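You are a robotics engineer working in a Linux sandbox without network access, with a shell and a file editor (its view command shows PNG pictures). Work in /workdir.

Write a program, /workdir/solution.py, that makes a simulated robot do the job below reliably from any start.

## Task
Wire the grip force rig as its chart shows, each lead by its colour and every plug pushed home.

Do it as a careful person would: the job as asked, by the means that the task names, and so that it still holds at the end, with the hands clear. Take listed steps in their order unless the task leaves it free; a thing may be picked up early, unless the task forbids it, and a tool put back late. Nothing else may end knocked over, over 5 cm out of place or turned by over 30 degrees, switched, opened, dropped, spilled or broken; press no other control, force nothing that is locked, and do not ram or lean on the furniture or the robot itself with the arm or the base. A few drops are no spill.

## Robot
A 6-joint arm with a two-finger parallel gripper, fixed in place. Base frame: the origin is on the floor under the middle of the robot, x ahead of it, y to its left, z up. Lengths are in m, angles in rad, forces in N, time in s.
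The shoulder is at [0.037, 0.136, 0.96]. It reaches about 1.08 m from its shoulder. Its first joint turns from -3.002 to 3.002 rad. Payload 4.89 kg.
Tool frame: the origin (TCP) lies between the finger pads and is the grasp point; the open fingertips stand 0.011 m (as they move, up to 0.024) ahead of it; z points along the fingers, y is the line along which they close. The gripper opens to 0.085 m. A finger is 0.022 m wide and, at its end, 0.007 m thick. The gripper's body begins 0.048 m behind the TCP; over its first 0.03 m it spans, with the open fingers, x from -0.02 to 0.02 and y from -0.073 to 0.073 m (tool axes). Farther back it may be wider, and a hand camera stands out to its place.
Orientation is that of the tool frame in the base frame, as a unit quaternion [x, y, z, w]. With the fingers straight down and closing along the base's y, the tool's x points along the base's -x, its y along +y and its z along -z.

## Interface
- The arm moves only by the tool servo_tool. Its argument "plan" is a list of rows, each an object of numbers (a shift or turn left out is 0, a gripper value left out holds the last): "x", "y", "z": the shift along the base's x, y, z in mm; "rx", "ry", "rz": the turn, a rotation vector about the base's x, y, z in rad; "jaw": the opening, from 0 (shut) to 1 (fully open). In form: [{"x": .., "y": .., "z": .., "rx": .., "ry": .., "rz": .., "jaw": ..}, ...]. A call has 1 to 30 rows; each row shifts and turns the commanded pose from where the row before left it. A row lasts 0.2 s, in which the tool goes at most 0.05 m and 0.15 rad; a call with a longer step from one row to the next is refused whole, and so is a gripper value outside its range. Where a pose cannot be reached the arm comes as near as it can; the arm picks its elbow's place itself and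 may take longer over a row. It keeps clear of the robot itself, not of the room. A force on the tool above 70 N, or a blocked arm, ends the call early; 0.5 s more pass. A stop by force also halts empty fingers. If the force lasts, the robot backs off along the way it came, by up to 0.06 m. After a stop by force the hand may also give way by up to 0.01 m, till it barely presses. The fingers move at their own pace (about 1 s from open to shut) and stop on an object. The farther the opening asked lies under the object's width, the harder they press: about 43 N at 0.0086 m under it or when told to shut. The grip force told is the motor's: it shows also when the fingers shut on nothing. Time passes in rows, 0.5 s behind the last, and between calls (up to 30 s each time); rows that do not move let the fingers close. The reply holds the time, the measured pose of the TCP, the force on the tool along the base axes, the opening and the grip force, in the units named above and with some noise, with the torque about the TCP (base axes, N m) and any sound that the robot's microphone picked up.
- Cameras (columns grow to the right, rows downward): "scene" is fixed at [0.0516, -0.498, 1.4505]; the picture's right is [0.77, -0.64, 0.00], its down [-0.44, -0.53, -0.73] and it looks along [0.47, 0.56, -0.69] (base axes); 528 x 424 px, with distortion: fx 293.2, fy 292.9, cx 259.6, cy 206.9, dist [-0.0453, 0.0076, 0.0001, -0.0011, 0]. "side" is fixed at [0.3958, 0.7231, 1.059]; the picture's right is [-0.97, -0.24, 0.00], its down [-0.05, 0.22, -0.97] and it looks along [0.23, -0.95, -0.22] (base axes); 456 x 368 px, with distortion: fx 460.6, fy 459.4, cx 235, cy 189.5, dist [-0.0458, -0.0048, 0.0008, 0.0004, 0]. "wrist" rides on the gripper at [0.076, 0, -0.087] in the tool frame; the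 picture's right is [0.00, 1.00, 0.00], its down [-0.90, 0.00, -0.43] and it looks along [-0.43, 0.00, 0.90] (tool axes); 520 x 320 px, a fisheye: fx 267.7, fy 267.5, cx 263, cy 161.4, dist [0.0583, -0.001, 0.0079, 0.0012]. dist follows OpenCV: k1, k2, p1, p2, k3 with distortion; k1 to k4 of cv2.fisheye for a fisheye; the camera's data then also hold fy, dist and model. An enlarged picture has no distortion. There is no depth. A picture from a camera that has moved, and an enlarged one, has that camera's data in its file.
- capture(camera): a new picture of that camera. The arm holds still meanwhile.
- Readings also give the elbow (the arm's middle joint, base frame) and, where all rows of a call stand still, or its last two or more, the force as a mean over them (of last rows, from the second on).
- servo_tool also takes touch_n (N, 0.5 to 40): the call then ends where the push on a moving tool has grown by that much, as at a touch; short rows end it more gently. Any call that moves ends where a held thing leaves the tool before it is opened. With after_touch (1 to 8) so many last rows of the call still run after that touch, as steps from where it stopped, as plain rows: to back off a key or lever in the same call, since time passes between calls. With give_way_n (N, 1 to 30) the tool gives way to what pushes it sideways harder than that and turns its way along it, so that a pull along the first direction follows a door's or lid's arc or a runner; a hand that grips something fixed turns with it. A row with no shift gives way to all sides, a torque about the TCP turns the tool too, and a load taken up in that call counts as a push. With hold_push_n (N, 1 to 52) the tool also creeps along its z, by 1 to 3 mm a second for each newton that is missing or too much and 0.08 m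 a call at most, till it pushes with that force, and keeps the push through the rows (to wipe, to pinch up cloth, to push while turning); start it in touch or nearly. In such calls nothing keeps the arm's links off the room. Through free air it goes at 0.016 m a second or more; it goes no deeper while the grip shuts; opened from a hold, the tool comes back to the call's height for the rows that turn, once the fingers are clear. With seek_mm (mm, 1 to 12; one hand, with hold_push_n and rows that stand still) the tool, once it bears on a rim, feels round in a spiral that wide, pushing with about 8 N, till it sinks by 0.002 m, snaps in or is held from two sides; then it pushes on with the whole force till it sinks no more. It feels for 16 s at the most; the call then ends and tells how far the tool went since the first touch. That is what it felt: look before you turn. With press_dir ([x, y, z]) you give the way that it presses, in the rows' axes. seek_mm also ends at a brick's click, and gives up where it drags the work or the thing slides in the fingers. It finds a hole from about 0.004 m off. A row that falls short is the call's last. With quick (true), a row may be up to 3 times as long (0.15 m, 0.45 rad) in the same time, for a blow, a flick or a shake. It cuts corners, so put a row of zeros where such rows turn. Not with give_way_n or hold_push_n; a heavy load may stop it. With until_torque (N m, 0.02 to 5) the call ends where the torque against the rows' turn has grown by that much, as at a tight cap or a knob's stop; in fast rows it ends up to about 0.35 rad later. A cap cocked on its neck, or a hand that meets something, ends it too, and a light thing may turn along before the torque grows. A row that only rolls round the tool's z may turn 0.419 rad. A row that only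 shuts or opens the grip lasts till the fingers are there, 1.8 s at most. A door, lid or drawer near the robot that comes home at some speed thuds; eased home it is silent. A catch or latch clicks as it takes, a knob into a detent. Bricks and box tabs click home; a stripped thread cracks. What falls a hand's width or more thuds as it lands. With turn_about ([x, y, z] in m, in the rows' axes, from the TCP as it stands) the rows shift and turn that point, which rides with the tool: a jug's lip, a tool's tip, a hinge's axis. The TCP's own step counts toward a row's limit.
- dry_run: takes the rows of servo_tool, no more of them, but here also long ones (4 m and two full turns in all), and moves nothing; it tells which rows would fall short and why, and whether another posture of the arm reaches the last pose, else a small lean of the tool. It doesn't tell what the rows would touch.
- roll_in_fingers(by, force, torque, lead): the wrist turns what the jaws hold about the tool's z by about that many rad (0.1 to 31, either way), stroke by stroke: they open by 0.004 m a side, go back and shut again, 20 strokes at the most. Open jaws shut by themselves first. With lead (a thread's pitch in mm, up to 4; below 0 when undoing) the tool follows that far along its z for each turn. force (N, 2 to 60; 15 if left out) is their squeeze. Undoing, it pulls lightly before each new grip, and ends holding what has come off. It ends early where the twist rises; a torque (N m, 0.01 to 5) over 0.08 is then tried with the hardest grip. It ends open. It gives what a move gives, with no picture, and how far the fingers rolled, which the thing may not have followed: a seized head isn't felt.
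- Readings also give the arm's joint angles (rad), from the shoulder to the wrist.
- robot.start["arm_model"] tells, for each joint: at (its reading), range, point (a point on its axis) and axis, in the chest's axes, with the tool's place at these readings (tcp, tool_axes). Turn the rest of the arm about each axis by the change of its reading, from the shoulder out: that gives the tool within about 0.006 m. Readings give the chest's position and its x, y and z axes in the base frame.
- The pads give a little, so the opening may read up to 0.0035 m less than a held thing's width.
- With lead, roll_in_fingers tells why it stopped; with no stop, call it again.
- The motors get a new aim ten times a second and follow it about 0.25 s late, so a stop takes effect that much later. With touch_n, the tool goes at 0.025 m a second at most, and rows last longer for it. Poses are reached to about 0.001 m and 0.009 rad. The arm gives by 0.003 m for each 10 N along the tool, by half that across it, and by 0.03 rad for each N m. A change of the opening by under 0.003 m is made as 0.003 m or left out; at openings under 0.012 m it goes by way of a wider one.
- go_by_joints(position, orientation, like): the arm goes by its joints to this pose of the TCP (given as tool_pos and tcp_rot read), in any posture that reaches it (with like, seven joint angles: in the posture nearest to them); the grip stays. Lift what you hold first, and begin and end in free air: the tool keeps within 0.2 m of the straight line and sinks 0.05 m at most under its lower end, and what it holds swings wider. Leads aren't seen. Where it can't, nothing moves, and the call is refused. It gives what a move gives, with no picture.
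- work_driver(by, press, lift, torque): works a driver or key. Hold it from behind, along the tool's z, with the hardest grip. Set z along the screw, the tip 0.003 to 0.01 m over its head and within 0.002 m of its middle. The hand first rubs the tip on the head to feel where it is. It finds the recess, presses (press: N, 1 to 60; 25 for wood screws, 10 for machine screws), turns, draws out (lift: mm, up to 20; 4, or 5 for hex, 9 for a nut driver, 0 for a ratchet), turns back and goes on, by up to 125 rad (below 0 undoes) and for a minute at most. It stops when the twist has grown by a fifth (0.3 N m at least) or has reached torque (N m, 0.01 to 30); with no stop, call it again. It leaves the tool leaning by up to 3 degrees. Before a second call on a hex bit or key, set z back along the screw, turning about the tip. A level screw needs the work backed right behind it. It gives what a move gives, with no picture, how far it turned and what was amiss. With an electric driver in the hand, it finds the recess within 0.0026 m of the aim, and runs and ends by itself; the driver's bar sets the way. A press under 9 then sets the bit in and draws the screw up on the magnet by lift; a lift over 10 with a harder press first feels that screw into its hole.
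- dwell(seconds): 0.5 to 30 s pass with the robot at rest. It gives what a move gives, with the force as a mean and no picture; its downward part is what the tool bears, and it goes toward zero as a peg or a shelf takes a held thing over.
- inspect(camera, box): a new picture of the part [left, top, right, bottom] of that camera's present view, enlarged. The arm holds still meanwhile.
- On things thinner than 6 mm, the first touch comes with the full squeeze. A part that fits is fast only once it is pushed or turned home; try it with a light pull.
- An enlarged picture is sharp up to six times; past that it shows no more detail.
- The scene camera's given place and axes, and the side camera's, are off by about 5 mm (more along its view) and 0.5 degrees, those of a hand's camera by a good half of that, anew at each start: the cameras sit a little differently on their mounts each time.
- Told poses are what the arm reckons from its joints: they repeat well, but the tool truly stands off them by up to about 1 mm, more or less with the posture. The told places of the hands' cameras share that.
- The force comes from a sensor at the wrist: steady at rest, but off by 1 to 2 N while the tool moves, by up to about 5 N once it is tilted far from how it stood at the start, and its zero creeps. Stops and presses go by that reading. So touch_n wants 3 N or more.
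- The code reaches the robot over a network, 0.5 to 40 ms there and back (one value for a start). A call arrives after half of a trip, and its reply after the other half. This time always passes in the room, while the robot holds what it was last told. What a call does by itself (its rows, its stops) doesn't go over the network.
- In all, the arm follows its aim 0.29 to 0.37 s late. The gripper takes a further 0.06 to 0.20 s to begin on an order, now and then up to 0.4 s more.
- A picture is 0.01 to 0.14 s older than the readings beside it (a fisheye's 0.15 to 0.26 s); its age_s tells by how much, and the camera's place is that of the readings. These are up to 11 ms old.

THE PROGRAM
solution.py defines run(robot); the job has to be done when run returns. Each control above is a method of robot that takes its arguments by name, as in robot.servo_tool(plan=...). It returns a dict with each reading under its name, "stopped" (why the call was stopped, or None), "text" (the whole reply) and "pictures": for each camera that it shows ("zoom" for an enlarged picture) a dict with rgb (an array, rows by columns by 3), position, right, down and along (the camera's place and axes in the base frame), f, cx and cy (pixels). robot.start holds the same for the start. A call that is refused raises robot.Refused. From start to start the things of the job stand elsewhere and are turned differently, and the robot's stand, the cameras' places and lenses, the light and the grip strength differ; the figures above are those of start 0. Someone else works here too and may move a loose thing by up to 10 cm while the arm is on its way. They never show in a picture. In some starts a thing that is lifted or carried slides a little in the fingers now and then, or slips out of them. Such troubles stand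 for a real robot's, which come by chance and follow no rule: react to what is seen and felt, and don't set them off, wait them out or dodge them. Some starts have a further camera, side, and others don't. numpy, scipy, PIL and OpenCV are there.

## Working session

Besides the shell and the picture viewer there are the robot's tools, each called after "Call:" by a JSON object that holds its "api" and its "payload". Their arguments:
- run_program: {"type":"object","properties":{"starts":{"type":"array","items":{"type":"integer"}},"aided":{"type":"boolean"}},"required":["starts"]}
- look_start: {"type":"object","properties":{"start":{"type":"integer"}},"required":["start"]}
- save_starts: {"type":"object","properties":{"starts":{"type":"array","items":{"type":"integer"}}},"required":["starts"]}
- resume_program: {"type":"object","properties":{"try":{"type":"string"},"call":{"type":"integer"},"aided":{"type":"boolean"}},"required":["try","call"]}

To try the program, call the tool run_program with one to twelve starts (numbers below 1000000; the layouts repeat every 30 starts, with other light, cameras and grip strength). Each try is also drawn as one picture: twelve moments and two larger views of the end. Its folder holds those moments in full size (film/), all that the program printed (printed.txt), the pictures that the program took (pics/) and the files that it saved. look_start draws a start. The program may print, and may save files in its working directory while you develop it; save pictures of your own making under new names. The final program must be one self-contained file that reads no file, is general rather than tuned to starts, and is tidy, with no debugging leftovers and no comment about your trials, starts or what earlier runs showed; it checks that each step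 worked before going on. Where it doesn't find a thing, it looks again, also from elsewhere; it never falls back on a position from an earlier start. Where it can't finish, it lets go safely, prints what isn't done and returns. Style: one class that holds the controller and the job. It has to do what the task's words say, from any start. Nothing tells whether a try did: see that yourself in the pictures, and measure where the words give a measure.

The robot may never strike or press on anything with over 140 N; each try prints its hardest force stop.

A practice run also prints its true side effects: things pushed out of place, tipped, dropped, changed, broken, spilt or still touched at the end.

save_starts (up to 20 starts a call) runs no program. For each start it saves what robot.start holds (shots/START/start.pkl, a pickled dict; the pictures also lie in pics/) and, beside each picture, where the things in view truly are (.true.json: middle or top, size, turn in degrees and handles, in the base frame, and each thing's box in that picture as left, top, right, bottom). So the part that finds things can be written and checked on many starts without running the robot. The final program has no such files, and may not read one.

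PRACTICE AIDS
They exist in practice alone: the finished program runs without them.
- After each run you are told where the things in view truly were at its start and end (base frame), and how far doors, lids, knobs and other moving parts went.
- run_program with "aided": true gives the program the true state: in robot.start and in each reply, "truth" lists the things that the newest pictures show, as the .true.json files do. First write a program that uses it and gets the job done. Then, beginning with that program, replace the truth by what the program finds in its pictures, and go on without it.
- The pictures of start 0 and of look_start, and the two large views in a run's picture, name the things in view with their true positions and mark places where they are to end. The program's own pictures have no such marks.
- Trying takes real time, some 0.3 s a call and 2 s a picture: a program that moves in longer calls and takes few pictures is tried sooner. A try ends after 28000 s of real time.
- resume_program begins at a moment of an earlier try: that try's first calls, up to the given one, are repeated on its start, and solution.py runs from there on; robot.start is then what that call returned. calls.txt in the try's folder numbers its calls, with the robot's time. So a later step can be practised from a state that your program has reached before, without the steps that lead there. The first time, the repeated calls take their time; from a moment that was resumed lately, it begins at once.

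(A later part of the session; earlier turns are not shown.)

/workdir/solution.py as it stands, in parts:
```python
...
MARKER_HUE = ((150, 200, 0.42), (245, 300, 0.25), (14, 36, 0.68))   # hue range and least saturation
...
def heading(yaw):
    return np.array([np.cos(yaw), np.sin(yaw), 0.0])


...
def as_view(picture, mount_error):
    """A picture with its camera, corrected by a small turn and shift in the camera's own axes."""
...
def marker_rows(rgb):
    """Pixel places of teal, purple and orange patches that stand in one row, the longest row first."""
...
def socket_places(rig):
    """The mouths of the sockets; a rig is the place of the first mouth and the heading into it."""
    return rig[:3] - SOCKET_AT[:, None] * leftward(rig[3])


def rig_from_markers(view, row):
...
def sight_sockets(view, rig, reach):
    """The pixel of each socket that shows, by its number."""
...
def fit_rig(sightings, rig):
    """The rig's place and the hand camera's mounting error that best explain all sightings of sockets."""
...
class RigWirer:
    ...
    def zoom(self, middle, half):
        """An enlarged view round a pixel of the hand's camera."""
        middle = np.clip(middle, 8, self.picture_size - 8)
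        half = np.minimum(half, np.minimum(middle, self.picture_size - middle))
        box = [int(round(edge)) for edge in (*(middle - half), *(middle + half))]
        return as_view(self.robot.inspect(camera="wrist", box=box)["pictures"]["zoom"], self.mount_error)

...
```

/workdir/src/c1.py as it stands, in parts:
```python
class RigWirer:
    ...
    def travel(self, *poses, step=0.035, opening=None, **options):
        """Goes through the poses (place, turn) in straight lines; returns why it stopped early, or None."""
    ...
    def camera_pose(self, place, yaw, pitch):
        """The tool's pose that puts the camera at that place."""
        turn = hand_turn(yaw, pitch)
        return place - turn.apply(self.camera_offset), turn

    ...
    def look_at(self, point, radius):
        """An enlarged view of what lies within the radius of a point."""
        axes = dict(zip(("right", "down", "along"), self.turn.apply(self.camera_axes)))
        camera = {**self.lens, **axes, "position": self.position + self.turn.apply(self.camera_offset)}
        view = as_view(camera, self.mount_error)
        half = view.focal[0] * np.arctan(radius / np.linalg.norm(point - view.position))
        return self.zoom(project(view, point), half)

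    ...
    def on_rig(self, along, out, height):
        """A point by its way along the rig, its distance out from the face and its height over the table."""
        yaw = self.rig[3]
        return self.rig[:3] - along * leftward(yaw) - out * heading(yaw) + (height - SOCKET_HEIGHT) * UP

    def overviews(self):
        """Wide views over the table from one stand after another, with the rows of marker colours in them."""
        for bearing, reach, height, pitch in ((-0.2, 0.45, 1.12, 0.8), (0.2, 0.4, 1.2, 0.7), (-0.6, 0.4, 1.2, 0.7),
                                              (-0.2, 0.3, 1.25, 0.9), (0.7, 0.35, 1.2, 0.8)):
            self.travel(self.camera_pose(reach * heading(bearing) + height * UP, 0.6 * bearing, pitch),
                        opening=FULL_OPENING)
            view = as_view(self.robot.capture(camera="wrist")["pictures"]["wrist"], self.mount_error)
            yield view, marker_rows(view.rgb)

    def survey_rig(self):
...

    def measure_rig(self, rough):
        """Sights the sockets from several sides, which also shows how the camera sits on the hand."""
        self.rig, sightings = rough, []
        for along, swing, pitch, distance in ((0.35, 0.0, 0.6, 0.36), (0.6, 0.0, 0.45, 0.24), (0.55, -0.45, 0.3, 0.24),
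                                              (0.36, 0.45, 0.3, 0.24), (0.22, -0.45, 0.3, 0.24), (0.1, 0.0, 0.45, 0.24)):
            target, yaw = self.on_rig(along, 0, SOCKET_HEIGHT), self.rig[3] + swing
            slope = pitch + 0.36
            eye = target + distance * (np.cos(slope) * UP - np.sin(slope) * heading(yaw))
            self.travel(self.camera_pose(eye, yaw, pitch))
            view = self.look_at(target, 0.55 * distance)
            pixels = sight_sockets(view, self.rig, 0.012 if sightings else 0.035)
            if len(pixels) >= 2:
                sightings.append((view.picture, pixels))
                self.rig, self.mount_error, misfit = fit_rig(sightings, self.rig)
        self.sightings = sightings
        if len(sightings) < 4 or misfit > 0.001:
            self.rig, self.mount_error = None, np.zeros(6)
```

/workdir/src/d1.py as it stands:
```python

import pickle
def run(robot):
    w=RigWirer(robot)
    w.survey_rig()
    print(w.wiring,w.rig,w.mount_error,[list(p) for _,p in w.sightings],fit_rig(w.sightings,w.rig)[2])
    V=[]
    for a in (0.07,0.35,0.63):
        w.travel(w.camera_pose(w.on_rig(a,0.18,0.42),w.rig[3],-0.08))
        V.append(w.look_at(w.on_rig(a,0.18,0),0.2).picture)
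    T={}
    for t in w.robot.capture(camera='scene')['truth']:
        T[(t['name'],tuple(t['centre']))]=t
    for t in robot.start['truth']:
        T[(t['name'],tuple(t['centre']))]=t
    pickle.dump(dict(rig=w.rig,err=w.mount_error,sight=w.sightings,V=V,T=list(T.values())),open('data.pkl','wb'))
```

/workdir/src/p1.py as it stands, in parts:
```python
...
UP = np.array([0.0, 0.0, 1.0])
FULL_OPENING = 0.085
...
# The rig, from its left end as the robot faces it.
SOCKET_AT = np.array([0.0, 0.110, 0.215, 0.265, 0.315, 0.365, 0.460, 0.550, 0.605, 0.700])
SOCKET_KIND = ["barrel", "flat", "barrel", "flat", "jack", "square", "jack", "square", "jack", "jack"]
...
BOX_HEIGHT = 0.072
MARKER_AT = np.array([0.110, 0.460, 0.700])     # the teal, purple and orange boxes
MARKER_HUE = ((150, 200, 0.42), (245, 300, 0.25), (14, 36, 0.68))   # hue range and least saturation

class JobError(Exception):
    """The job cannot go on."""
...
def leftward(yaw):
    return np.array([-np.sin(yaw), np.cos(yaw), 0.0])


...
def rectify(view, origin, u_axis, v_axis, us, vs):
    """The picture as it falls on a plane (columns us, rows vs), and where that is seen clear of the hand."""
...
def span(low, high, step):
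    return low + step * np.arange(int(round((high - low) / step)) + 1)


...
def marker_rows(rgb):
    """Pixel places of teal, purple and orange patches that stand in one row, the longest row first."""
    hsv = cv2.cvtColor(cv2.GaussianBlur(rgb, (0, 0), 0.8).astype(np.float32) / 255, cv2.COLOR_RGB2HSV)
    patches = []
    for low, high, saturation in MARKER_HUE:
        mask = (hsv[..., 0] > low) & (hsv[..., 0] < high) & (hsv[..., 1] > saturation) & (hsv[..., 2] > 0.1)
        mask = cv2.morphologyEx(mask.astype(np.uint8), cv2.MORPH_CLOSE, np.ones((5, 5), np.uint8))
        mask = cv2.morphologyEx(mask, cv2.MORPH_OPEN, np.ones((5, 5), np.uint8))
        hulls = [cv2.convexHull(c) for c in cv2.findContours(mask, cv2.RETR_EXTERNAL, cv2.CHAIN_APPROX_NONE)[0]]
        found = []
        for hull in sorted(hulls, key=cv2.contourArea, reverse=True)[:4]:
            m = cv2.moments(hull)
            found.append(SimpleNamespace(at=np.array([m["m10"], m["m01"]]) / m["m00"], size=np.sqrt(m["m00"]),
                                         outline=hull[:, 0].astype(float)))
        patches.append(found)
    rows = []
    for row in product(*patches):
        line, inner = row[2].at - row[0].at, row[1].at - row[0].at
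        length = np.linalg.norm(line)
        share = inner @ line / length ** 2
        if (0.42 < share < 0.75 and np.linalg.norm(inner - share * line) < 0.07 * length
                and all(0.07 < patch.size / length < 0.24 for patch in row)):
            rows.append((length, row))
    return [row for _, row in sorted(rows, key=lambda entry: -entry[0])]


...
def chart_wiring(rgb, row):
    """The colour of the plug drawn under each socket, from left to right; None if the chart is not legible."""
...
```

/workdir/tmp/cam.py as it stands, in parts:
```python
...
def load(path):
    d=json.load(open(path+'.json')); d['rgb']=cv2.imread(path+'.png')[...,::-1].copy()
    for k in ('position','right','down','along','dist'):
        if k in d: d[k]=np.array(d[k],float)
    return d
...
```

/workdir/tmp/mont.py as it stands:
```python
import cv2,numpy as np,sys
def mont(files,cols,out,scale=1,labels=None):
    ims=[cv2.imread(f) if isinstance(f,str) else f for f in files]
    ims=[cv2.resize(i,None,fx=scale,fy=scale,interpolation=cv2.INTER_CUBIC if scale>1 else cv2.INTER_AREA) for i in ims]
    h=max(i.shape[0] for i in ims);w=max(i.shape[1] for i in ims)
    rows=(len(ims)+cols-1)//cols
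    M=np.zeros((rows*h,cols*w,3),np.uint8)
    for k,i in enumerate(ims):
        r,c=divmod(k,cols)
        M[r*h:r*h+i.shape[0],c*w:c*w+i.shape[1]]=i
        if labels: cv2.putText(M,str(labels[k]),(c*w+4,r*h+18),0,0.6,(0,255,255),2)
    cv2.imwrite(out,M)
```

View /workdir/tmp/a.png

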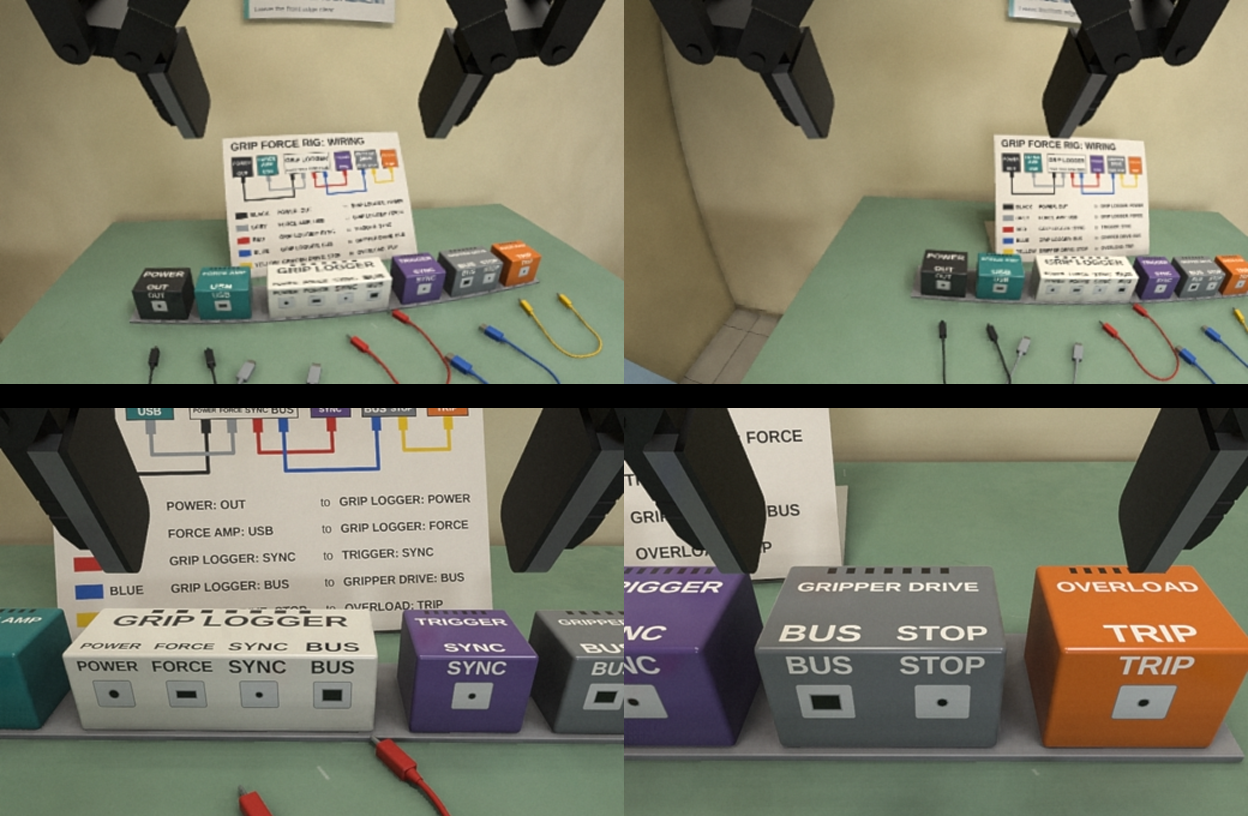

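```bash
cd /workdir; cat > tmp/t2.py <<'E'
import sys,glob;sys.path.insert(0,'.');sys.path.insert(0,'tmp')
from solution import *
from cam import load
RES=[]
for s in (0,1,3,7,10,11,12,14,19,27):
    P=f'runs/008_start{s}/pics/'
    v=as_view(load(P+'002_wrist'),np.zeros(6)); rows=marker_rows(v.rgb)
    rig=rig_from_markers(v,rows[0]); r0=rig; err=np.zeros(6); S=[]
    Z=[z for z in sorted(glob.glob(P+'*zoom.png'))]
    Z=[z for z in Z if np.linalg.norm(load(z[:-4])['position']-v.position)>0.01][:6]
    for z in Z:
        z=as_view(load(z[:-4]),err)
        px=sight_sockets(z,rig,0.012 if S else 0.035)
        if len(px)>=2: S.append((z.picture,px)); rig,err,mis=fit_rig(S,rig)
    print(s,(r0-rig).round(3),rig,(err*1000).round(1),round(mis*1000,3),[''.join(map(str,p)) for _,p in S])
    res=np.full((10,2),np.nan)
    for k in range(10):
        e=[]
        for pic,px in S:
            if k in px:
                z=as_view(pic,err); d=np.array([*(px[k]-z.centre)/z.focal,1])@z.axes; M=socket_places(rig)[k]
                t=((M-z.position)@heading(rig[3]))/(d@heading(rig[3])); e.append((z.position+t*d-M)[1:])
        if e: res[k]=np.mean(e,0)
    RES.append(res)
print(np.nanmean(RES,0).T*1000,np.nanstd(RES,0).T*1000,sep='\n')
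for s in (0,10,11,12):
    im=cv2.imread(f'runs/008_start{s}/pics/002_wrist.png')[...,::-1].copy()
    print(s,[[(p.at.round(),round(p.size)) for p in r] for r in marker_rows(im)])
E
python3 tmp/t2.py
```

```text
0 [-0.007 -0.004  0.004  0.013] [0.7638 0.2157 0.7783 0.0005] [ 2.1 -0.3 -4.   2.3 -1.6  2.6] 0.601 ['234567', '789', '678', '456', '123', '012']
1 [-0.004 -0.002 -0.003  0.   ] [0.866  0.2157 0.7792 0.    ] [ 2.7 -3.4  5.2  1.6 -0.6  0.8] 0.634 ['234567', '789', '678', '456', '123', '012']
3 [-0.012 -0.01   0.001  0.02 ] [0.764  0.1643 0.7778 0.0016] [ 6.2 -7.7 -2.7  4.7 -2.8  5.9] 0.477 ['234567', '789', '678', '456', '123', '012']
7 [-0.002  0.001 -0.005  0.017] [0.8153 0.2155 0.7796 0.0006] [ 1.  -2.3  1.1 -2.  -0.2  1. ] 0.577 ['23456', '789', '678', '456', '123', '012']
10 [-0.002 -0.005 -0.008  0.019] [0.8658 0.1162 0.7798 0.0018] [-1.6 -5.8  0.6  1.7  0.1 -1.3] 0.474 ['234567', '789', '67', '456', '123', '012']
11 [ 0.008  0.007 -0.007  0.016] [0.864  0.2166 0.7732 0.    ] [-11.6   0.2   6.2  -4.4  -0.6  -0.2] 0.597 ['23456', '789', '67', '456', '123', '012']
12 [-0.053 -0.002  0.018  0.073] [ 0.9157  0.2653  0.7788 -0.0002] [-3.3 -2.3  3.9 -0.5 -1.3 -3. ] 0.167 ['78', '456', '123', '012']
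14 [ 0.003 -0.002 -0.002  0.017] [ 0.765   0.2154  0.7765 -0.0003] [ 0.4 -0.1 -1.5  1.7 -2.5 -3.8] 0.527 ['234567', '789', '678', '456', '123', '012']
19 [-0.005  0.003 -0.003  0.027] [0.7655 0.2153 0.7781 0.0005] [-1.5  6.4  0.4 -0.6  0.3 -1.4] 0.526 ['234567', '789', '678', '456', '123', '012']
27 [-0.002 -0.007  0.     0.007] [ 0.7636  0.2644  0.7777 -0.    ] [-3.9 -9.9 -3.4  0.2  0.9  0.3] 0.537 ['234567', '789', '678', '456', '123', '012']
[[-0.0462 -0.1218 -0.0515 -0.0116 -0.0094 -0.0248 -0.0549 -0.0693  0.8482  2.9584]
 [ 0.0424  0.1164 -0.0368  0.0954  0.0049  0.0229 -0.0606 -0.0604 -0.0517  0.0776]]
[[0.1908 0.0869 0.0642 0.0766 0.0574 0.0605 0.0682 0.1056 0.1519 0.2518]
 [0.1282 0.0741 0.0422 0.0762 0.0463 0.021  0.0761 0.0639 0.1173 0.0692]]
0 [[(array([394.,  41.]), 49), (array([198.,  52.]), 46), (array([96., 72.]), 38)]]
10 [[(array([334.,  74.]), 40), (array([169.,  85.]), 34), (array([96., 99.]), 23)]]
11 [[(array([383.,  74.]), 40), (array([216.,  80.]), 35), (array([132.,  94.]), 25)]]
12 [[(array([409.,  88.]), 20), (array([230.,  95.]), 18), (array([156., 106.]), 25)], [(array([409.,  88.]), 20), (array([252.,  92.]), 18), (array([156., 106.]), 25)], [(array([385.,  88.]), 21), (array([230.,  95.]), 18), (array([156., 106.]), 25)], [(array([385.,  88.]), 21), (array([252.,  92.]), 18), (array([156., 106.]), 25)]]
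```

```bash
cd /workdir; sed -i 's/0.550, 0.605, 0.700\]/0.550, 0.600, 0.690]/; s/0.110, 0.460, 0.700\]/0.110, 0.460, 0.690]/' src/p1.py; cat src/p1.py src/c1.py src/d1.py > solution.py; python3 tmp/t2.py | head -14;  sed -i 's/0.550, 0.600, 0.690\]/0.550, 0.602, 0.694]/' solution.py; python3 tmp/t2.py | head -14 | tail -5; python3 -c "
import sys,glob;sys.path.insert(0,'tmp');sys.path.insert(0,'.')
from mont import *
r=lambda n:cv2.rotate(cv2.imread(n),cv2.ROTATE_180)
mont([r(f'runs/008_start{s}/pics/002_wrist.png')[100:,40:480] for s in (12,11,0,1)],2,'tmp/a.png',1.3)
"
```

```text
0 [-0.01  -0.005  0.008  0.009] [0.7637 0.2156 0.7782 0.0002] [ 2.3  1.1 -4.1  2.7 -1.9  3. ] 1.324 ['234567', '789', '678', '456', '123', '012']
1 [-0.007 -0.002  0.002 -0.005] [ 0.8659  0.2156  0.7789 -0.0003] [ 2.8 -1.9  5.   2.  -1.   1.2] 1.289 ['234567', '789', '678', '456', '123', '012']
3 [-0.015 -0.01   0.005  0.017] [0.764  0.1641 0.7777 0.0013] [ 6.4 -6.4 -2.9  5.  -3.1  6.2] 1.44 ['234567', '789', '678', '456', '123', '012']
7 [-0.005  0.    -0.     0.013] [0.8152 0.2154 0.7791 0.0002] [ 0.8 -1.4  0.7 -1.8 -0.7  1.7] 1.365 ['23456', '789', '678', '456', '123', '012']
10 [-0.006 -0.005 -0.004  0.014] [0.8659 0.1161 0.7799 0.0014] [-1.4 -4.7  0.5  2.   0.  -1.2] 1.401 ['234567', '789', '67', '456', '123', '012']
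11 [ 0.004  0.006 -0.002  0.011] [ 0.8641  0.2166  0.7732 -0.0005] [-11.5   1.    5.9  -4.2  -0.7   0.1] 1.33 ['23456', '789', '67', '456', '123', '012']
12 [0. 0. 0. 0.] [0.8594 0.2623 0.8011 0.0656] [0. 0. 0. 0. 0. 0.] 1.33 []
14 [ 0.001 -0.002  0.002  0.013] [ 0.7649  0.2152  0.7763 -0.0005] [ 0.5  1.4 -1.7  2.1 -2.8 -3.5] 1.402 ['234567', '789', '678', '456', '123', '012']
19 [-0.008  0.002  0.001  0.023] [0.7654 0.2151 0.7781 0.0002] [-1.3  7.8  0.3 -0.2  0.1 -1.1] 1.38 ['234567', '789', '678', '456', '123', '012']
27 [-0.005 -0.008  0.005  0.003] [ 0.7635  0.2642  0.7776 -0.0004] [-3.5 -8.5 -3.6  0.6  0.6  0.5] 1.388 ['234567', '789', '678', '456', '123', '012']
[[-0.0051  0.0074  0.0586  0.0905 -0.0029  0.0574  0.0966  0.1126 -3.8733 -6.6984]
 [-0.0653  0.0473 -0.0915  0.069  -0.0188 -0.0026 -0.0563 -0.0163 -0.0087  0.1234]]
[[0.2066 0.0792 0.0671 0.0861 0.0562 0.0534 0.0717 0.123  0.2035 0.2779]
 [0.1425 0.0625 0.0422 0.0768 0.0477 0.0205 0.0752 0.0489 0.1271 0.0747]]
27 [-0.005 -0.008  0.005  0.003] [ 0.7635  0.2642  0.7777 -0.0004] [-3.4 -8.5 -3.6  0.6  0.7  0.5] 0.616 ['234567', '789', '678', '456', '123', '012']
[[-0.0002  0.0055  0.0575  0.0915 -0.0038  0.057   0.0947  0.1132 -1.8707 -2.6968]
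 [-0.0715  0.0487 -0.0906  0.0738 -0.019  -0.0027 -0.0503 -0.0099  0.0024  0.1294]]
[[0.2078 0.079  0.0668 0.0874 0.0577 0.0516 0.0723 0.1227 0.2041 0.2779]
 [0.1428 0.0632 0.0418 0.076  0.0476 0.0212 0.0729 0.0498 0.1172 0.0743]]
```

View /workdir/tmp/a.png

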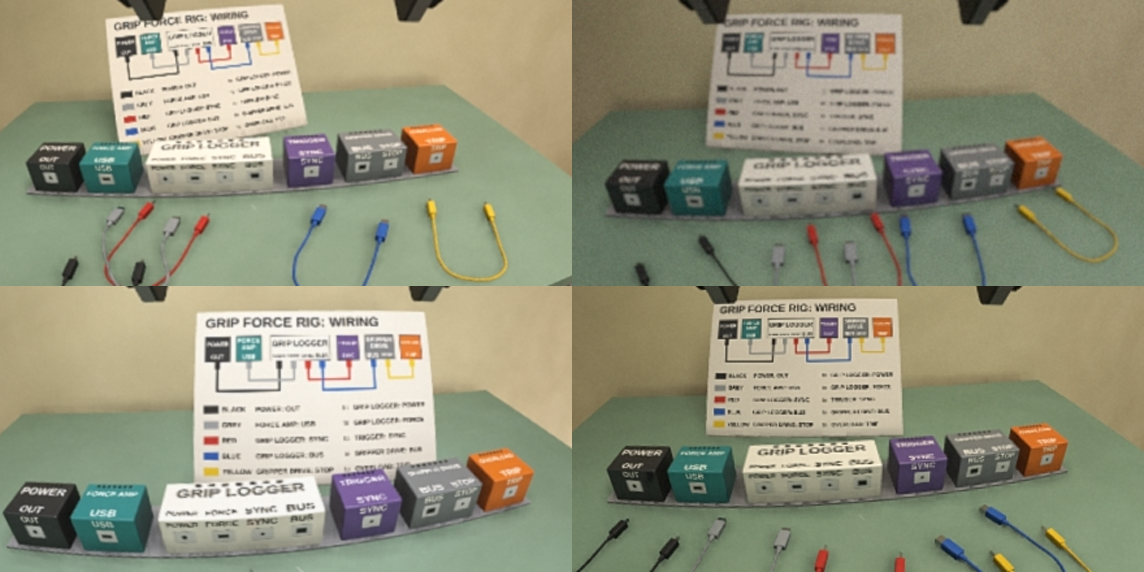

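```bash
cd /workdir; python3 - <<'E'
s=open('src/p1.py').read()
s=s.replace('0.550, 0.600, 0.690]','0.550, 0.604, 0.697]').replace('0.110, 0.460, 0.690]','0.110, 0.460, 0.697]')
s=s.replace("cv2.MORPH_CLOSE, np.ones((5, 5), np.uint8))","cv2.MORPH_CLOSE, np.ones((9, 9), np.uint8))")
open('src/p1.py','w').write(s)
s=open('src/c1.py').read()
a=s.index('    def overviews'); b=s.index('    def measure_rig')
s=s[:a]+'''    def find_rig(self):
        """Looks over the table from one stand after another till the rig is found and measured."""
        for bearing, reach, height, pitch in ((-0.2, 0.45, 1.12, 0.6), (0.2, 0.4, 1.2, 0.6), (-0.6, 0.4, 1.2, 0.6),
                                              (-0.2, 0.3, 1.25, 0.7), (0.7, 0.35, 1.2, 0.7)):
            self.travel(self.camera_pose(reach * heading(bearing) + height * UP, 0.6 * bearing, pitch),
                        opening=FULL_OPENING)
            view = as_view(self.robot.capture(camera="wrist")["pictures"]["wrist"], self.mount_error)
            rows = marker_rows(view.rgb)
            if rows and self.measure_rig(rig_from_markers(view, rows[0])):
                return
        raise JobError("the rig was not found")

    def read_chart(self):
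        """Reads which colour goes to which socket off the chart behind the rig."""
        for along, out, height in ((0.36, 0.2, 0.32), (0.2, 0.25, 0.3), (0.52, 0.25, 0.3), (0.36, 0.32, 0.36)):
            self.travel(self.camera_pose(self.on_rig(along, out, height), self.rig[3], 1.0), opening=FULL_OPENING)
            wide = self.look_at(self.on_rig(along, -0.35, 0.19), 0.36)
            for row in marker_rows(wide.rgb):
                ray = np.array([*(0.6 * row[0].at + 0.4 * row[2].at - wide.centre) / wide.focal, 1.0]) @ wide.axes
                spread = np.linalg.norm(row[2].at - row[0].at) / wide.focal[0]
                near = self.look_at(wide.position + ray, 0.85 * spread)
                for enlarged in marker_rows(near.rgb):
                    self.wiring = chart_wiring(near.rgb, enlarged)
                    if self.wiring:
                        return
        raise JobError("the chart could not be read")

'''+s[b:]
s=s.replace('''        if len(sightings) < 4 or misfit > 0.001:
            self.rig, self.mount_error = None, np.zeros(6)
''','''        if len(sightings) >= 4 and misfit < 0.001:
            return True
        self.rig, self.mount_error = None, np.zeros(6)
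        return False
''')
open('src/c1.py','w').write(s)
s=open('src/d1.py').read()
s=s.replace("    w.survey_rig()\n","    w.find_rig()\n    try: w.read_chart()\n    except JobError as e: print(e)\n").replace("print(w.wiring,w.rig,w.mount_error,[list(p) for _,p in w.sightings],fit_rig(w.sightings,w.rig)[2])","print(w.wiring and ''.join(c[-1] for c in w.wiring),w.rig.round(4),round(fit_rig(w.sightings,w.rig)[2]*1000,2))")
open('src/d1.py','w').write(s)
E
cat src/p1.py src/c1.py src/d1.py > solution.py; python3 tmp/t2.py | head -10 | cut -c1-130
```

```text
0 [-0.007 -0.004  0.005  0.008] [0.7637 0.2157 0.7783 0.0004] [ 2.3  0.1 -4.   2.5 -1.7  2.7] 0.132 ['234567', '789', '678', '456'
1 [-0.003 -0.001 -0.001 -0.006] [0.8659 0.2157 0.7791 0.    ] [ 2.7 -3.1  5.1  1.6 -0.7  0.9] 0.174 ['234567', '789', '678', '456'
3 [-0.011 -0.009  0.005  0.013] [0.764  0.1643 0.7778 0.0013] [ 6.4 -6.9 -2.8  5.  -2.9  6. ] 0.109 ['234567', '789', '678', '456'
7 [-0.004  0.001  0.003  0.001] [0.8153 0.2155 0.7794 0.0005] [ 0.9 -2.2  1.  -2.  -0.4  1.3] 0.121 ['23456', '789', '678', '456',
10 [-0.005 -0.004 -0.    -0.004] [0.8659 0.1161 0.7799 0.0015] [-1.5 -4.9  0.5  1.9  0.  -1.2] 0.137 ['234567', '789', '67', '456'
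11 [ 0.002  0.006  0.003 -0.005] [ 0.864   0.2166  0.7732 -0.0001] [-11.6   0.7   6.2  -4.3  -0.6  -0.1] 0.183 ['23456', '789', '6
12 [ 0.008  0.009 -0.003 -0.016] [ 0.9156  0.2653  0.7794 -0.    ] [-4.3 -6.   2.9 -1.4 -0.8 -3.3] 0.073 ['234567', '6789', '678',
14 [ 0.003 -0.002 -0.001  0.015] [ 0.765   0.2154  0.7767 -0.0005] [ 0.8  0.7 -1.6  1.9 -2.6 -3.9] 0.114 ['234567', '789', '678', 
19 [-0.002  0.004  0.003  0.009] [0.7655 0.2152 0.7781 0.0003] [-1.3  7.   0.3 -0.4  0.3 -1.3] 0.058 ['234567', '789', '678', '456
27 [-0.001 -0.006  0.003  0.001] [ 0.7636  0.2644  0.778  -0.0004] [-3.3 -9.3 -3.5  0.5  0.9  0.2] 0.115 ['234567', '789', '678', 
```

Call:
{"api": "run_program", "payload": {"starts": [0,3,10,11,12,14], "aided": true}}

```text
start 0: the program ran to its end; ended at 30 s after 24 calls; force stops 0; side effects: none; picture: runs/009_start0/film.png
truly, at the start (base frame, m): black lead middle [0.592, 0.166, 0.743]; black plug middle [0.677, 0.227, 0.746], turned -83.0 degrees; black plug middle [0.689, 0.127, 0.746], turned -83.0 degrees; grey lead middle [0.518, -0.044, 0.743]; grey plug middle [0.614, -0.004, 0.745], turned -96.0 degrees; grey plug middle [0.603, -0.103, 0.745], turned -96.0 degrees; red lead middle [0.607, -0.057, 0.749]; red plug middle [0.683, 0.009, 0.746], turned -76.0 degrees; red plug middle [0.708, -0.088, 0.746], turned -76.0 degrees; blue lead middle [0.57, -0.202, 0.743]; blue plug middle [0.663, -0.15, 0.746], turned -89.0 degrees; blue plug middle [0.665, -0.25, 0.746], turned -89.0 degrees; yellow lead middle [0.512, -0.352, 0.743]; yellow plug middle [0.599, -0.292, 0.746], turned -84.0 degrees; yellow plug middle [0.61, -0.392, 0.746], turned -84.0 degrees
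truly, at the end (base frame, m): black lead middle [0.592, 0.166, 0.743]; black plug middle [0.677, 0.227, 0.746], turned -83.0 degrees; black plug middle [0.689, 0.127, 0.746], turned -83.0 degrees; grey lead middle [0.518, -0.044, 0.743]; grey plug middle [0.614, -0.004, 0.745], turned -96.0 degrees; grey plug middle [0.603, -0.103, 0.745], turned -96.0 degrees; red lead middle [0.607, -0.057, 0.749]; red plug middle [0.683, 0.009, 0.746], turned -76.0 degrees; red plug middle [0.708, -0.088, 0.746], turned -76.0 degrees; blue lead middle [0.57, -0.202, 0.743]; blue plug middle [0.663, -0.15, 0.746], turned -89.0 degrees; blue plug middle [0.665, -0.25, 0.746], turned -89.0 degrees; yellow lead middle [0.512, -0.352, 0.743]; yellow plug middle [0.599, -0.292, 0.746], turned -84.0 degrees; yellow plug middle [0.61, -0.392, 0.746], turned -84.0 degrees
kykydedeww [7.637e-01 2.156e-01 7.780e-01 3.000e-04] 0.12

start 3: the program ran to its end; ended at 39 s after 29 calls; force stops 0; side effects: none; picture: runs/009_start3/film.png
truly, at the start (base frame, m): black lead middle [0.505, 0.084, 0.743]; black plug middle [0.571, 0.165, 0.746], turned -68.0 degrees; black plug middle [0.609, 0.073, 0.746], turned -68.0 degrees; grey lead middle [0.62, -0.023, 0.743]; grey plug middle [0.709, 0.031, 0.745], turned -88.0 degrees; grey plug middle [0.713, -0.069, 0.745], turned -88.0 degrees; red lead middle [0.618, -0.234, 0.743]; red plug middle [0.676, -0.146, 0.746], turned -61.0 degrees; red plug middle [0.725, -0.234, 0.746], turned -61.0 degrees; blue lead middle [0.582, -0.356, 0.743]; blue plug middle [0.652, -0.287, 0.746], turned -76.0 degrees; blue plug middle [0.691, -0.372, 0.746], turned -75.0 degrees; yellow lead middle [0.626, -0.452, 0.743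]; yellow plug middle [0.732, -0.445, 0.746], turned -115.0 degrees; yellow plug middle [0.691, -0.536, 0.746], turned -115.0 degrees
truly, at the end (base frame, m): black lead middle [0.505, 0.084, 0.743]; black plug middle [0.571, 0.165, 0.746], turned -68.0 degrees; black plug middle [0.609, 0.073, 0.746], turned -68.0 degrees; grey lead middle [0.62, -0.023, 0.743]; grey plug middle [0.709, 0.031, 0.745], turned -88.0 degrees; grey plug middle [0.713, -0.069, 0.745], turned -88.0 degrees; red lead middle [0.618, -0.234, 0.743]; red plug middle [0.676, -0.146, 0.746], turned -61.0 degrees; red plug middle [0.725, -0.234, 0.746], turned -61.0 degrees; blue lead middle [0.582, -0.356, 0.743]; blue plug middle [0.652, -0.287, 0.746], turned -76.0 degrees; blue plug middle [0.691, -0.372, 0.746], turned -75.0 degrees; yellow lead middle [0.626, -0.452, 0.743]; yellow plug middle [0.732, -0.445, 0.746], turned -115.0 degrees; yellow plug middle [0.691, -0.536, 0.746], turned -115.0 degrees
the chart could not be read
None [0.7639 0.1642 0.7778 0.0014] 0.1

start 10: the program ran to its end; ended at 29 s after 24 calls; force stops 0; side effects: none; picture: runs/009_start10/film.png
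truly, at the start (base frame, m): black lead middle [0.688, 0.048, 0.744]; black plug middle [0.778, 0.108, 0.746], turned -83.0 degrees; black plug middle [0.777, 0.02, 0.747], turned -74.0 degrees; grey lead middle [0.657, -0.053, 0.746]; grey plug middle [0.75, -0.035, 0.745], turned -113.0 degrees; grey plug middle [0.735, -0.129, 0.745], turned -107.0 degrees; red lead middle [0.727, -0.285, 0.743]; red plug middle [0.788, -0.205, 0.746], turned -59.0 degrees; red plug middle [0.838, -0.291, 0.746], turned -59.0 degrees; blue lead middle [0.649, -0.429, 0.743]; blue plug middle [0.711, -0.342, 0.746], turned -64.0 degrees; blue plug middle [0.755, -0.432, 0.746], turned -64.0 degrees; yellow lead middle [0.699, -0.58, 0.743]; yellow plug middle [0.798, -0.542, 0.746], turned -97.0 degrees; yellow plug middle [0.785, -0.641, 0.746], turned -97.0 degrees
truly, at the end (base frame, m): black lead middle [0.688, 0.048, 0.744]; black plug middle [0.778, 0.108, 0.746], turned -83.0 degrees; black plug middle [0.777, 0.02, 0.747], turned -74.0 degrees; grey lead middle [0.657, -0.053, 0.746]; grey plug middle [0.75, -0.035, 0.745], turned -113.0 degrees; grey plug middle [0.735, -0.129, 0.745], turned -107.0 degrees; red lead middle [0.727, -0.285, 0.743]; red plug middle [0.788, -0.205, 0.746], turned -59.0 degrees; red plug middle [0.838, -0.291, 0.746], turned -59.0 degrees; blue lead middle [0.649, -0.429, 0.743]; blue plug middle [0.711, -0.342, 0.746], turned -64.0 degrees; blue plug middle [0.755, -0.432, 0.746], turned -64.0 degrees; yellow lead middle [0.699, -0.58, 0.743]; yellow plug middle [0.798, -0.542, 0.746], turned -97.0 degrees; yellow plug middle [0.785, -0.641, 0.746], turned -97.0 degrees
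kykydedeww [0.8653 0.1163 0.7816 0.0023] 0.18

start 11: the program ran to its end; ended at 38 s after 29 calls; force stops 0; side effects: none; picture: runs/009_start11/film.png
truly, at the start (base frame, m): black lead middle [0.699, 0.063, 0.743]; black plug middle [0.742, 0.158, 0.746], turned -53.0 degrees; black plug middle [0.802, 0.078, 0.746], turned -53.0 degrees; grey lead middle [0.688, -0.078, 0.744]; grey plug middle [0.78, -0.03, 0.745], turned -91.0 degrees; grey plug middle [0.778, -0.13, 0.745], turned -91.0 degrees; red lead middle [0.737, -0.142, 0.743]; red plug middle [0.822, -0.078, 0.746], turned -81.0 degrees; red plug middle [0.838, -0.177, 0.746], turned -81.0 degrees; blue lead middle [0.72, -0.252, 0.743]; blue plug middle [0.82, -0.217, 0.746], turned -99.0 degrees; blue plug middle [0.804, -0.316, 0.746], turned -99.0 degrees; yellow lead middle [0.729, -0.492, 0.743]; yellow plug middle [0.807, -0.42, 0.746], turned -75.0 degrees; yellow plug middle [0.833, -0.517, 0.746], turned -75.0 degrees
truly, at the end (base frame, m): black lead middle [0.699, 0.063, 0.743]; black plug middle [0.742, 0.158, 0.746], turned -53.0 degrees; black plug middle [0.802, 0.078, 0.746], turned -53.0 degrees; grey lead middle [0.688, -0.078, 0.744]; grey plug middle [0.78, -0.03, 0.745], turned -91.0 degrees; grey plug middle [0.778, -0.13, 0.745], turned -91.0 degrees; red lead middle [0.737, -0.142, 0.743]; red plug middle [0.822, -0.078, 0.746], turned -81.0 degrees; red plug middle [0.838, -0.177, 0.746], turned -81.0 degrees; blue lead middle [0.72, -0.252, 0.743]; blue plug middle [0.82, -0.217, 0.746], turned -99.0 degrees; blue plug middle [0.804, -0.316, 0.746], turned -99.0 degrees; yellow lead middle [0.729, -0.492, 0.743]; yellow plug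 middle [0.807, -0.42, 0.746], turned -75.0 degrees; yellow plug middle [0.833, -0.517, 0.746], turned -75.0 degrees
the chart could not be read
None [0.8635 0.2167 0.774  0.0013] 0.14

start 12: the program ran to its end; ended at 50 s after 38 calls; force stops 0; side effects: none; picture: runs/009_start12/film.png
truly, at the start (base frame, m): black lead middle [0.651, 0.114, 0.743]; black plug middle [0.743, 0.164, 0.746], turned -90.0 degrees; black plug middle [0.742, 0.064, 0.746], turned -90.0 degrees; grey lead middle [0.757, 0.076, 0.745]; grey plug middle [0.857, 0.13, 0.745], turned -103.0 degrees; grey plug middle [0.834, 0.032, 0.745], turned -103.0 degrees; red lead middle [0.767, 0.065, 0.743]; red plug middle [0.873, 0.079, 0.746], turned -110.0 degrees; red plug middle [0.838, -0.015, 0.746], turned -110.0 degrees; blue lead middle [0.733, -0.188, 0.743]; blue plug middle [0.839, -0.193, 0.746], turned -121.0 degrees; blue plug middle [0.787, -0.279, 0.746], turned -121.0 degrees; yellow lead middle [0.714, -0.392, 0.743]; yellow plug middle [0.82, -0.378, 0.746], turned -111.0 degrees; yellow plug middle [0.784, -0.472, 0.746], turned -111.0 degrees
truly, at the end (base frame, m): black lead middle [0.651, 0.114, 0.743]; black plug middle [0.743, 0.164, 0.746], turned -90.0 degrees; black plug middle [0.742, 0.064, 0.746], turned -90.0 degrees; grey lead middle [0.757, 0.076, 0.745]; grey plug middle [0.857, 0.13, 0.745], turned -103.0 degrees; grey plug middle [0.834, 0.032, 0.745], turned -103.0 degrees; red lead middle [0.767, 0.065, 0.743]; red plug middle [0.873, 0.079, 0.746], turned -110.0 degrees; red plug middle [0.838, -0.015, 0.746], turned -110.0 degrees; blue lead middle [0.733, -0.188, 0.743]; blue plug middle [0.839, -0.193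, 0.746], turned -121.0 degrees; blue plug middle [0.787, -0.279, 0.746], turned -121.0 degrees; yellow lead middle [0.714, -0.392, 0.743]; yellow plug middle [0.82, -0.378, 0.746], turned -111.0 degrees; yellow plug middle [0.784, -0.472, 0.746], turned -111.0 degrees
kykydedeww [ 9.160e-01  2.650e-01  7.806e-01 -5.000e-04] 0.15

start 14: the program ran to its end; ended at 35 s after 29 calls; force stops 0; side effects: none; picture: runs/009_start14/film.png
truly, at the start (base frame, m): black lead middle [0.58, 0.101, 0.744]; black plug middle [0.676, 0.136, 0.746], turned -101.0 degrees; black plug middle [0.663, 0.034, 0.746], turned -101.0 degrees; grey lead middle [0.593, 0.011, 0.743]; grey plug middle [0.666, 0.086, 0.745], turned -76.0 degrees; grey plug middle [0.696, -0.013, 0.745], turned -73.0 degrees; red lead middle [0.583, -0.104, 0.743]; red plug middle [0.686, -0.079, 0.746], turned -104.0 degrees; red plug middle [0.661, -0.176, 0.746], turned -104.0 degrees; blue lead middle [0.617, -0.323, 0.744]; blue plug middle [0.667, -0.237, 0.746], turned -67.0 degrees; blue plug middle [0.733, -0.327, 0.746], turned -67.0 degrees; yellow lead middle [0.595, -0.336, 0.743]; yellow plug middle [0.699, -0.298, 0.746], turned -95.0 degrees; yellow plug middle [0.678, -0.395, 0.746], turned -96.0 degrees
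truly, at the end (base frame, m): black lead middle [0.58, 0.101, 0.744]; black plug middle [0.676, 0.136, 0.746], turned -101.0 degrees; black plug middle [0.663, 0.034, 0.746], turned -101.0 degrees; grey lead middle [0.593, 0.011, 0.743]; grey plug middle [0.666, 0.086, 0.745], turned -76.0 degrees; grey plug middle [0.696, -0.013, 0.745], turned -73.0 degrees; red lead middle [0.583, -0.104, 0.743]; red plug middle [0.686, -0.079, 0.746], turned -104.0 degrees; red plug middle [0.661, -0.176, 0.746], turned -104.0 degrees; blue lead middle [0.617, -0.323, 0.744]; blue plug middle [0.667, -0.237, 0.746], turned -67.0 degrees; blue plug middle [0.733, -0.327, 0.746], turned -67.0 degrees; yellow lead middle [0.595, -0.336, 0.743]; yellow plug middle [0.699, -0.298, 0.746], turned -95.0 degrees; yellow plug middle [0.678, -0.395, 0.746], turned -96.0 degrees
the chart could not be read
None [ 7.649e-01  2.158e-01  7.777e-01 -2.000e-04] 0.18
```

```bash
cd /workdir; ls runs/009_start3; cat > tmp/t3.py <<'E'
import sys,glob;sys.path.insert(0,'tmp');sys.path.insert(0,'.')
from mont import *
from solution import *
ims=[]
for s in (3,11,14):
    f=sorted(glob.glob(f'runs/009_start{s}/pics/*zoom.png'))[6]
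    rgb=cv2.imread(f)[...,::-1].copy()
    hsv = cv2.cvtColor(cv2.GaussianBlur(rgb, (0, 0), 0.8).astype(np.float32) / 255, cv2.COLOR_RGB2HSV)
    o=rgb[...,::-1].copy()
    for (low, high, saturation),c in zip(MARKER_HUE,((255,255,0),(255,0,255),(0,0,255))):
        o[(hsv[..., 0] > low) & (hsv[..., 0] < high) & (hsv[..., 1] > saturation) & (hsv[..., 2] > 0.1)]=c
    ims.append(cv2.rotate(o,cv2.ROTATE_180)[120:460])
mont(ims,3,'tmp/a.png',1)
E
python3 tmp/t3.py
```

```text
calls.txt
data.pkl
film
film.png
pics
printed.txt
solution.py
```

View /workdir/tmp/a.png

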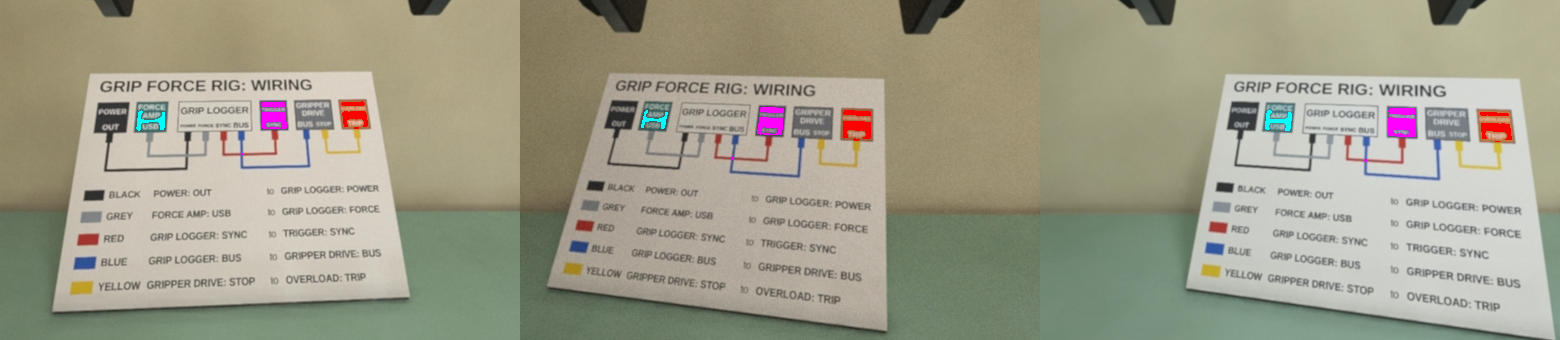

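```bash
cd /workdir; cat > tmp/t3.py <<'E'
import sys,glob;sys.path.insert(0,'tmp');sys.path.insert(0,'.')
from mont import *
from solution import *
for s in (0,3,10,11,12,14):
    for f in sorted(glob.glob(f'runs/009_start{s}/pics/*zoom.png'))[6:-3]:
        rgb=cv2.imread(f)[...,::-1].copy()
        R=marker_rows(rgb)
        print(s,f[-12:-9],[([round(p.size) for p in r],round(np.linalg.norm(r[0].at-r[2].at)),bool(chart_wiring(rgb,r))) for r in R])
rgb=cv2.imread(sorted(glob.glob(f'runs/009_start3/pics/*zoom.png'))[6])[...,::-1].copy()
hsv = cv2.cvtColor(cv2.GaussianBlur(rgb, (0, 0), 0.8).astype(np.float32) / 255, cv2.COLOR_RGB2HSV)
print(hsv[519-120-130:519-120-100:3,519-166:519-136:4,1].round(2))
E
python3 tmp/t3.py
```

```text
0 020 [([26, 31, 33], 242, True)]
0 021 [([30, 36, 37], 274, True)]
3 019 []
3 021 []
3 024 []
3 026 []
10 018 [([26, 28, 27], 225, True)]
10 019 [([34, 36, 35], 278, True)]
11 020 []
11 022 []
11 025 []
11 027 []
12 021 []
12 024 []
12 026 []
12 028 []
12 031 []
12 033 []
12 036 [([16, 25, 23], 203, False)]
12 037 [([39, 37, 34], 293, True)]
14 018 []
14 021 []
14 023 []
14 026 []
[[0.06 0.34 0.31 0.26 0.27 0.29 0.34 0.42]
 [0.09 0.52 0.24 0.11 0.12 0.13 0.21 0.52]
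 [0.12 0.53 0.3  0.14 0.16 0.25 0.3  0.51]
 [0.15 0.53 0.51 0.47 0.47 0.5  0.51 0.52]
 [0.19 0.53 0.45 0.28 0.27 0.27 0.33 0.5 ]
 [0.23 0.5  0.14 0.09 0.09 0.09 0.28 0.47]
 [0.25 0.45 0.19 0.2  0.23 0.28 0.46 0.44]
 [0.22 0.14 0.17 0.18 0.19 0.18 0.29 0.2 ]
 [0.25 0.12 0.19 0.09 0.06 0.13 0.12 0.09]
 [0.21 0.21 0.19 0.19 0.17 0.17 0.18 0.13]]
```

```bash
cd /workdir; python3 - <<'E'
s=open('src/p1.py').read()
s=s.replace('''    hsv = cv2.cvtColor(cv2.GaussianBlur(rgb, (0, 0), 0.8).astype(np.float32) / 255, cv2.COLOR_RGB2HSV)
''','''    unlettered = cv2.morphologyEx(cv2.GaussianBlur(rgb, (0, 0), 0.7), cv2.MORPH_OPEN, np.ones((9, 9), np.uint8))
    hsv = cv2.cvtColor(unlettered.astype(np.float32) / 255, cv2.COLOR_RGB2HSV)
''').replace("(150, 200, 0.42)","(152, 200, 0.36)").replace("cv2.MORPH_CLOSE, np.ones((9, 9), np.uint8))","cv2.MORPH_CLOSE, np.ones((7, 7), np.uint8))")
open('src/p1.py','w').write(s)
E
cat src/p1.py src/c1.py src/d1.py > solution.py; python3 tmp/t3.py | head -24; python3 tmp/t2.py | head -10 | cut -c1-40; cat > tmp/t4.py <<'E'
import sys,glob,pickle;sys.path.insert(0,'tmp');sys.path.insert(0,'.')
from mont import *
from solution import *
ims=[]
for s in (0,3,10,11,12,14):
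    D=pickle.load(open(f'runs/009_start{s}/data.pkl','rb')); rig=D['rig']
    us=span(-0.12,0.82,0.001); vs=span(-0.02,0.36,0.001); out=np.zeros((len(vs),len(us),3)); best=np.full(out.shape[:2],9.)
    for p,a in zip(D['V'],(0.07,0.35,0.63)):
        v=as_view(p,D['err']); im,ins,cl=rectify(v,rig[:3]-0.032*UP,-leftward(rig[3]),-heading(rig[3]),us,vs)
        d=np.where(ins&cl,abs(us-a)[None],9); m=d<best; out[m]=im[m]; best[m]=d[m]
    ims.append(out[...,::-1].astype(np.uint8))
mont(ims,2,'tmp/a.png',1)
E
python3 tmp/t4.py
```

```text
0 020 [([30, 31, 33], 241, True)]
0 021 [([35, 36, 37], 273, True)]
3 019 []
3 021 []
3 024 [([14, 25, 24], 196, False)]
3 026 []
10 018 [([30, 29, 27], 225, True)]
10 019 [([41, 36, 35], 278, True)]
11 020 []
11 022 []
11 025 []
11 027 []
12 021 []
12 024 []
12 026 []
12 028 []
12 031 []
12 033 []
12 036 [([27, 26, 23], 213, True)]
12 037 [([45, 37, 34], 292, True)]
14 018 [([22, 27, 27], 217, False)]
14 021 []
14 023 [([22, 26, 24], 205, True)]
14 026 [([22, 27, 26], 211, True)]
0 [-0.008 -0.003  0.006  0.008] [0.7637 
1 [-0.004 -0.001  0.002 -0.004] [0.8659 
3 [-0.013 -0.008  0.006  0.012] [0.764  
7 [-0.004  0.001  0.003 -0.   ] [0.8153 
10 [-0.007 -0.003  0.004 -0.003] [0.8659
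11 [ 0.003  0.007  0.006 -0.005] [ 0.864
12 [ 0.008 -0.002  0.003 -0.012] [0.9155
14 [-0.    -0.002  0.001  0.018] [ 0.765
19 [-0.002  0.004  0.003  0.008] [0.7655
27 [-0.002 -0.007  0.003  0.002] [ 0.763
```

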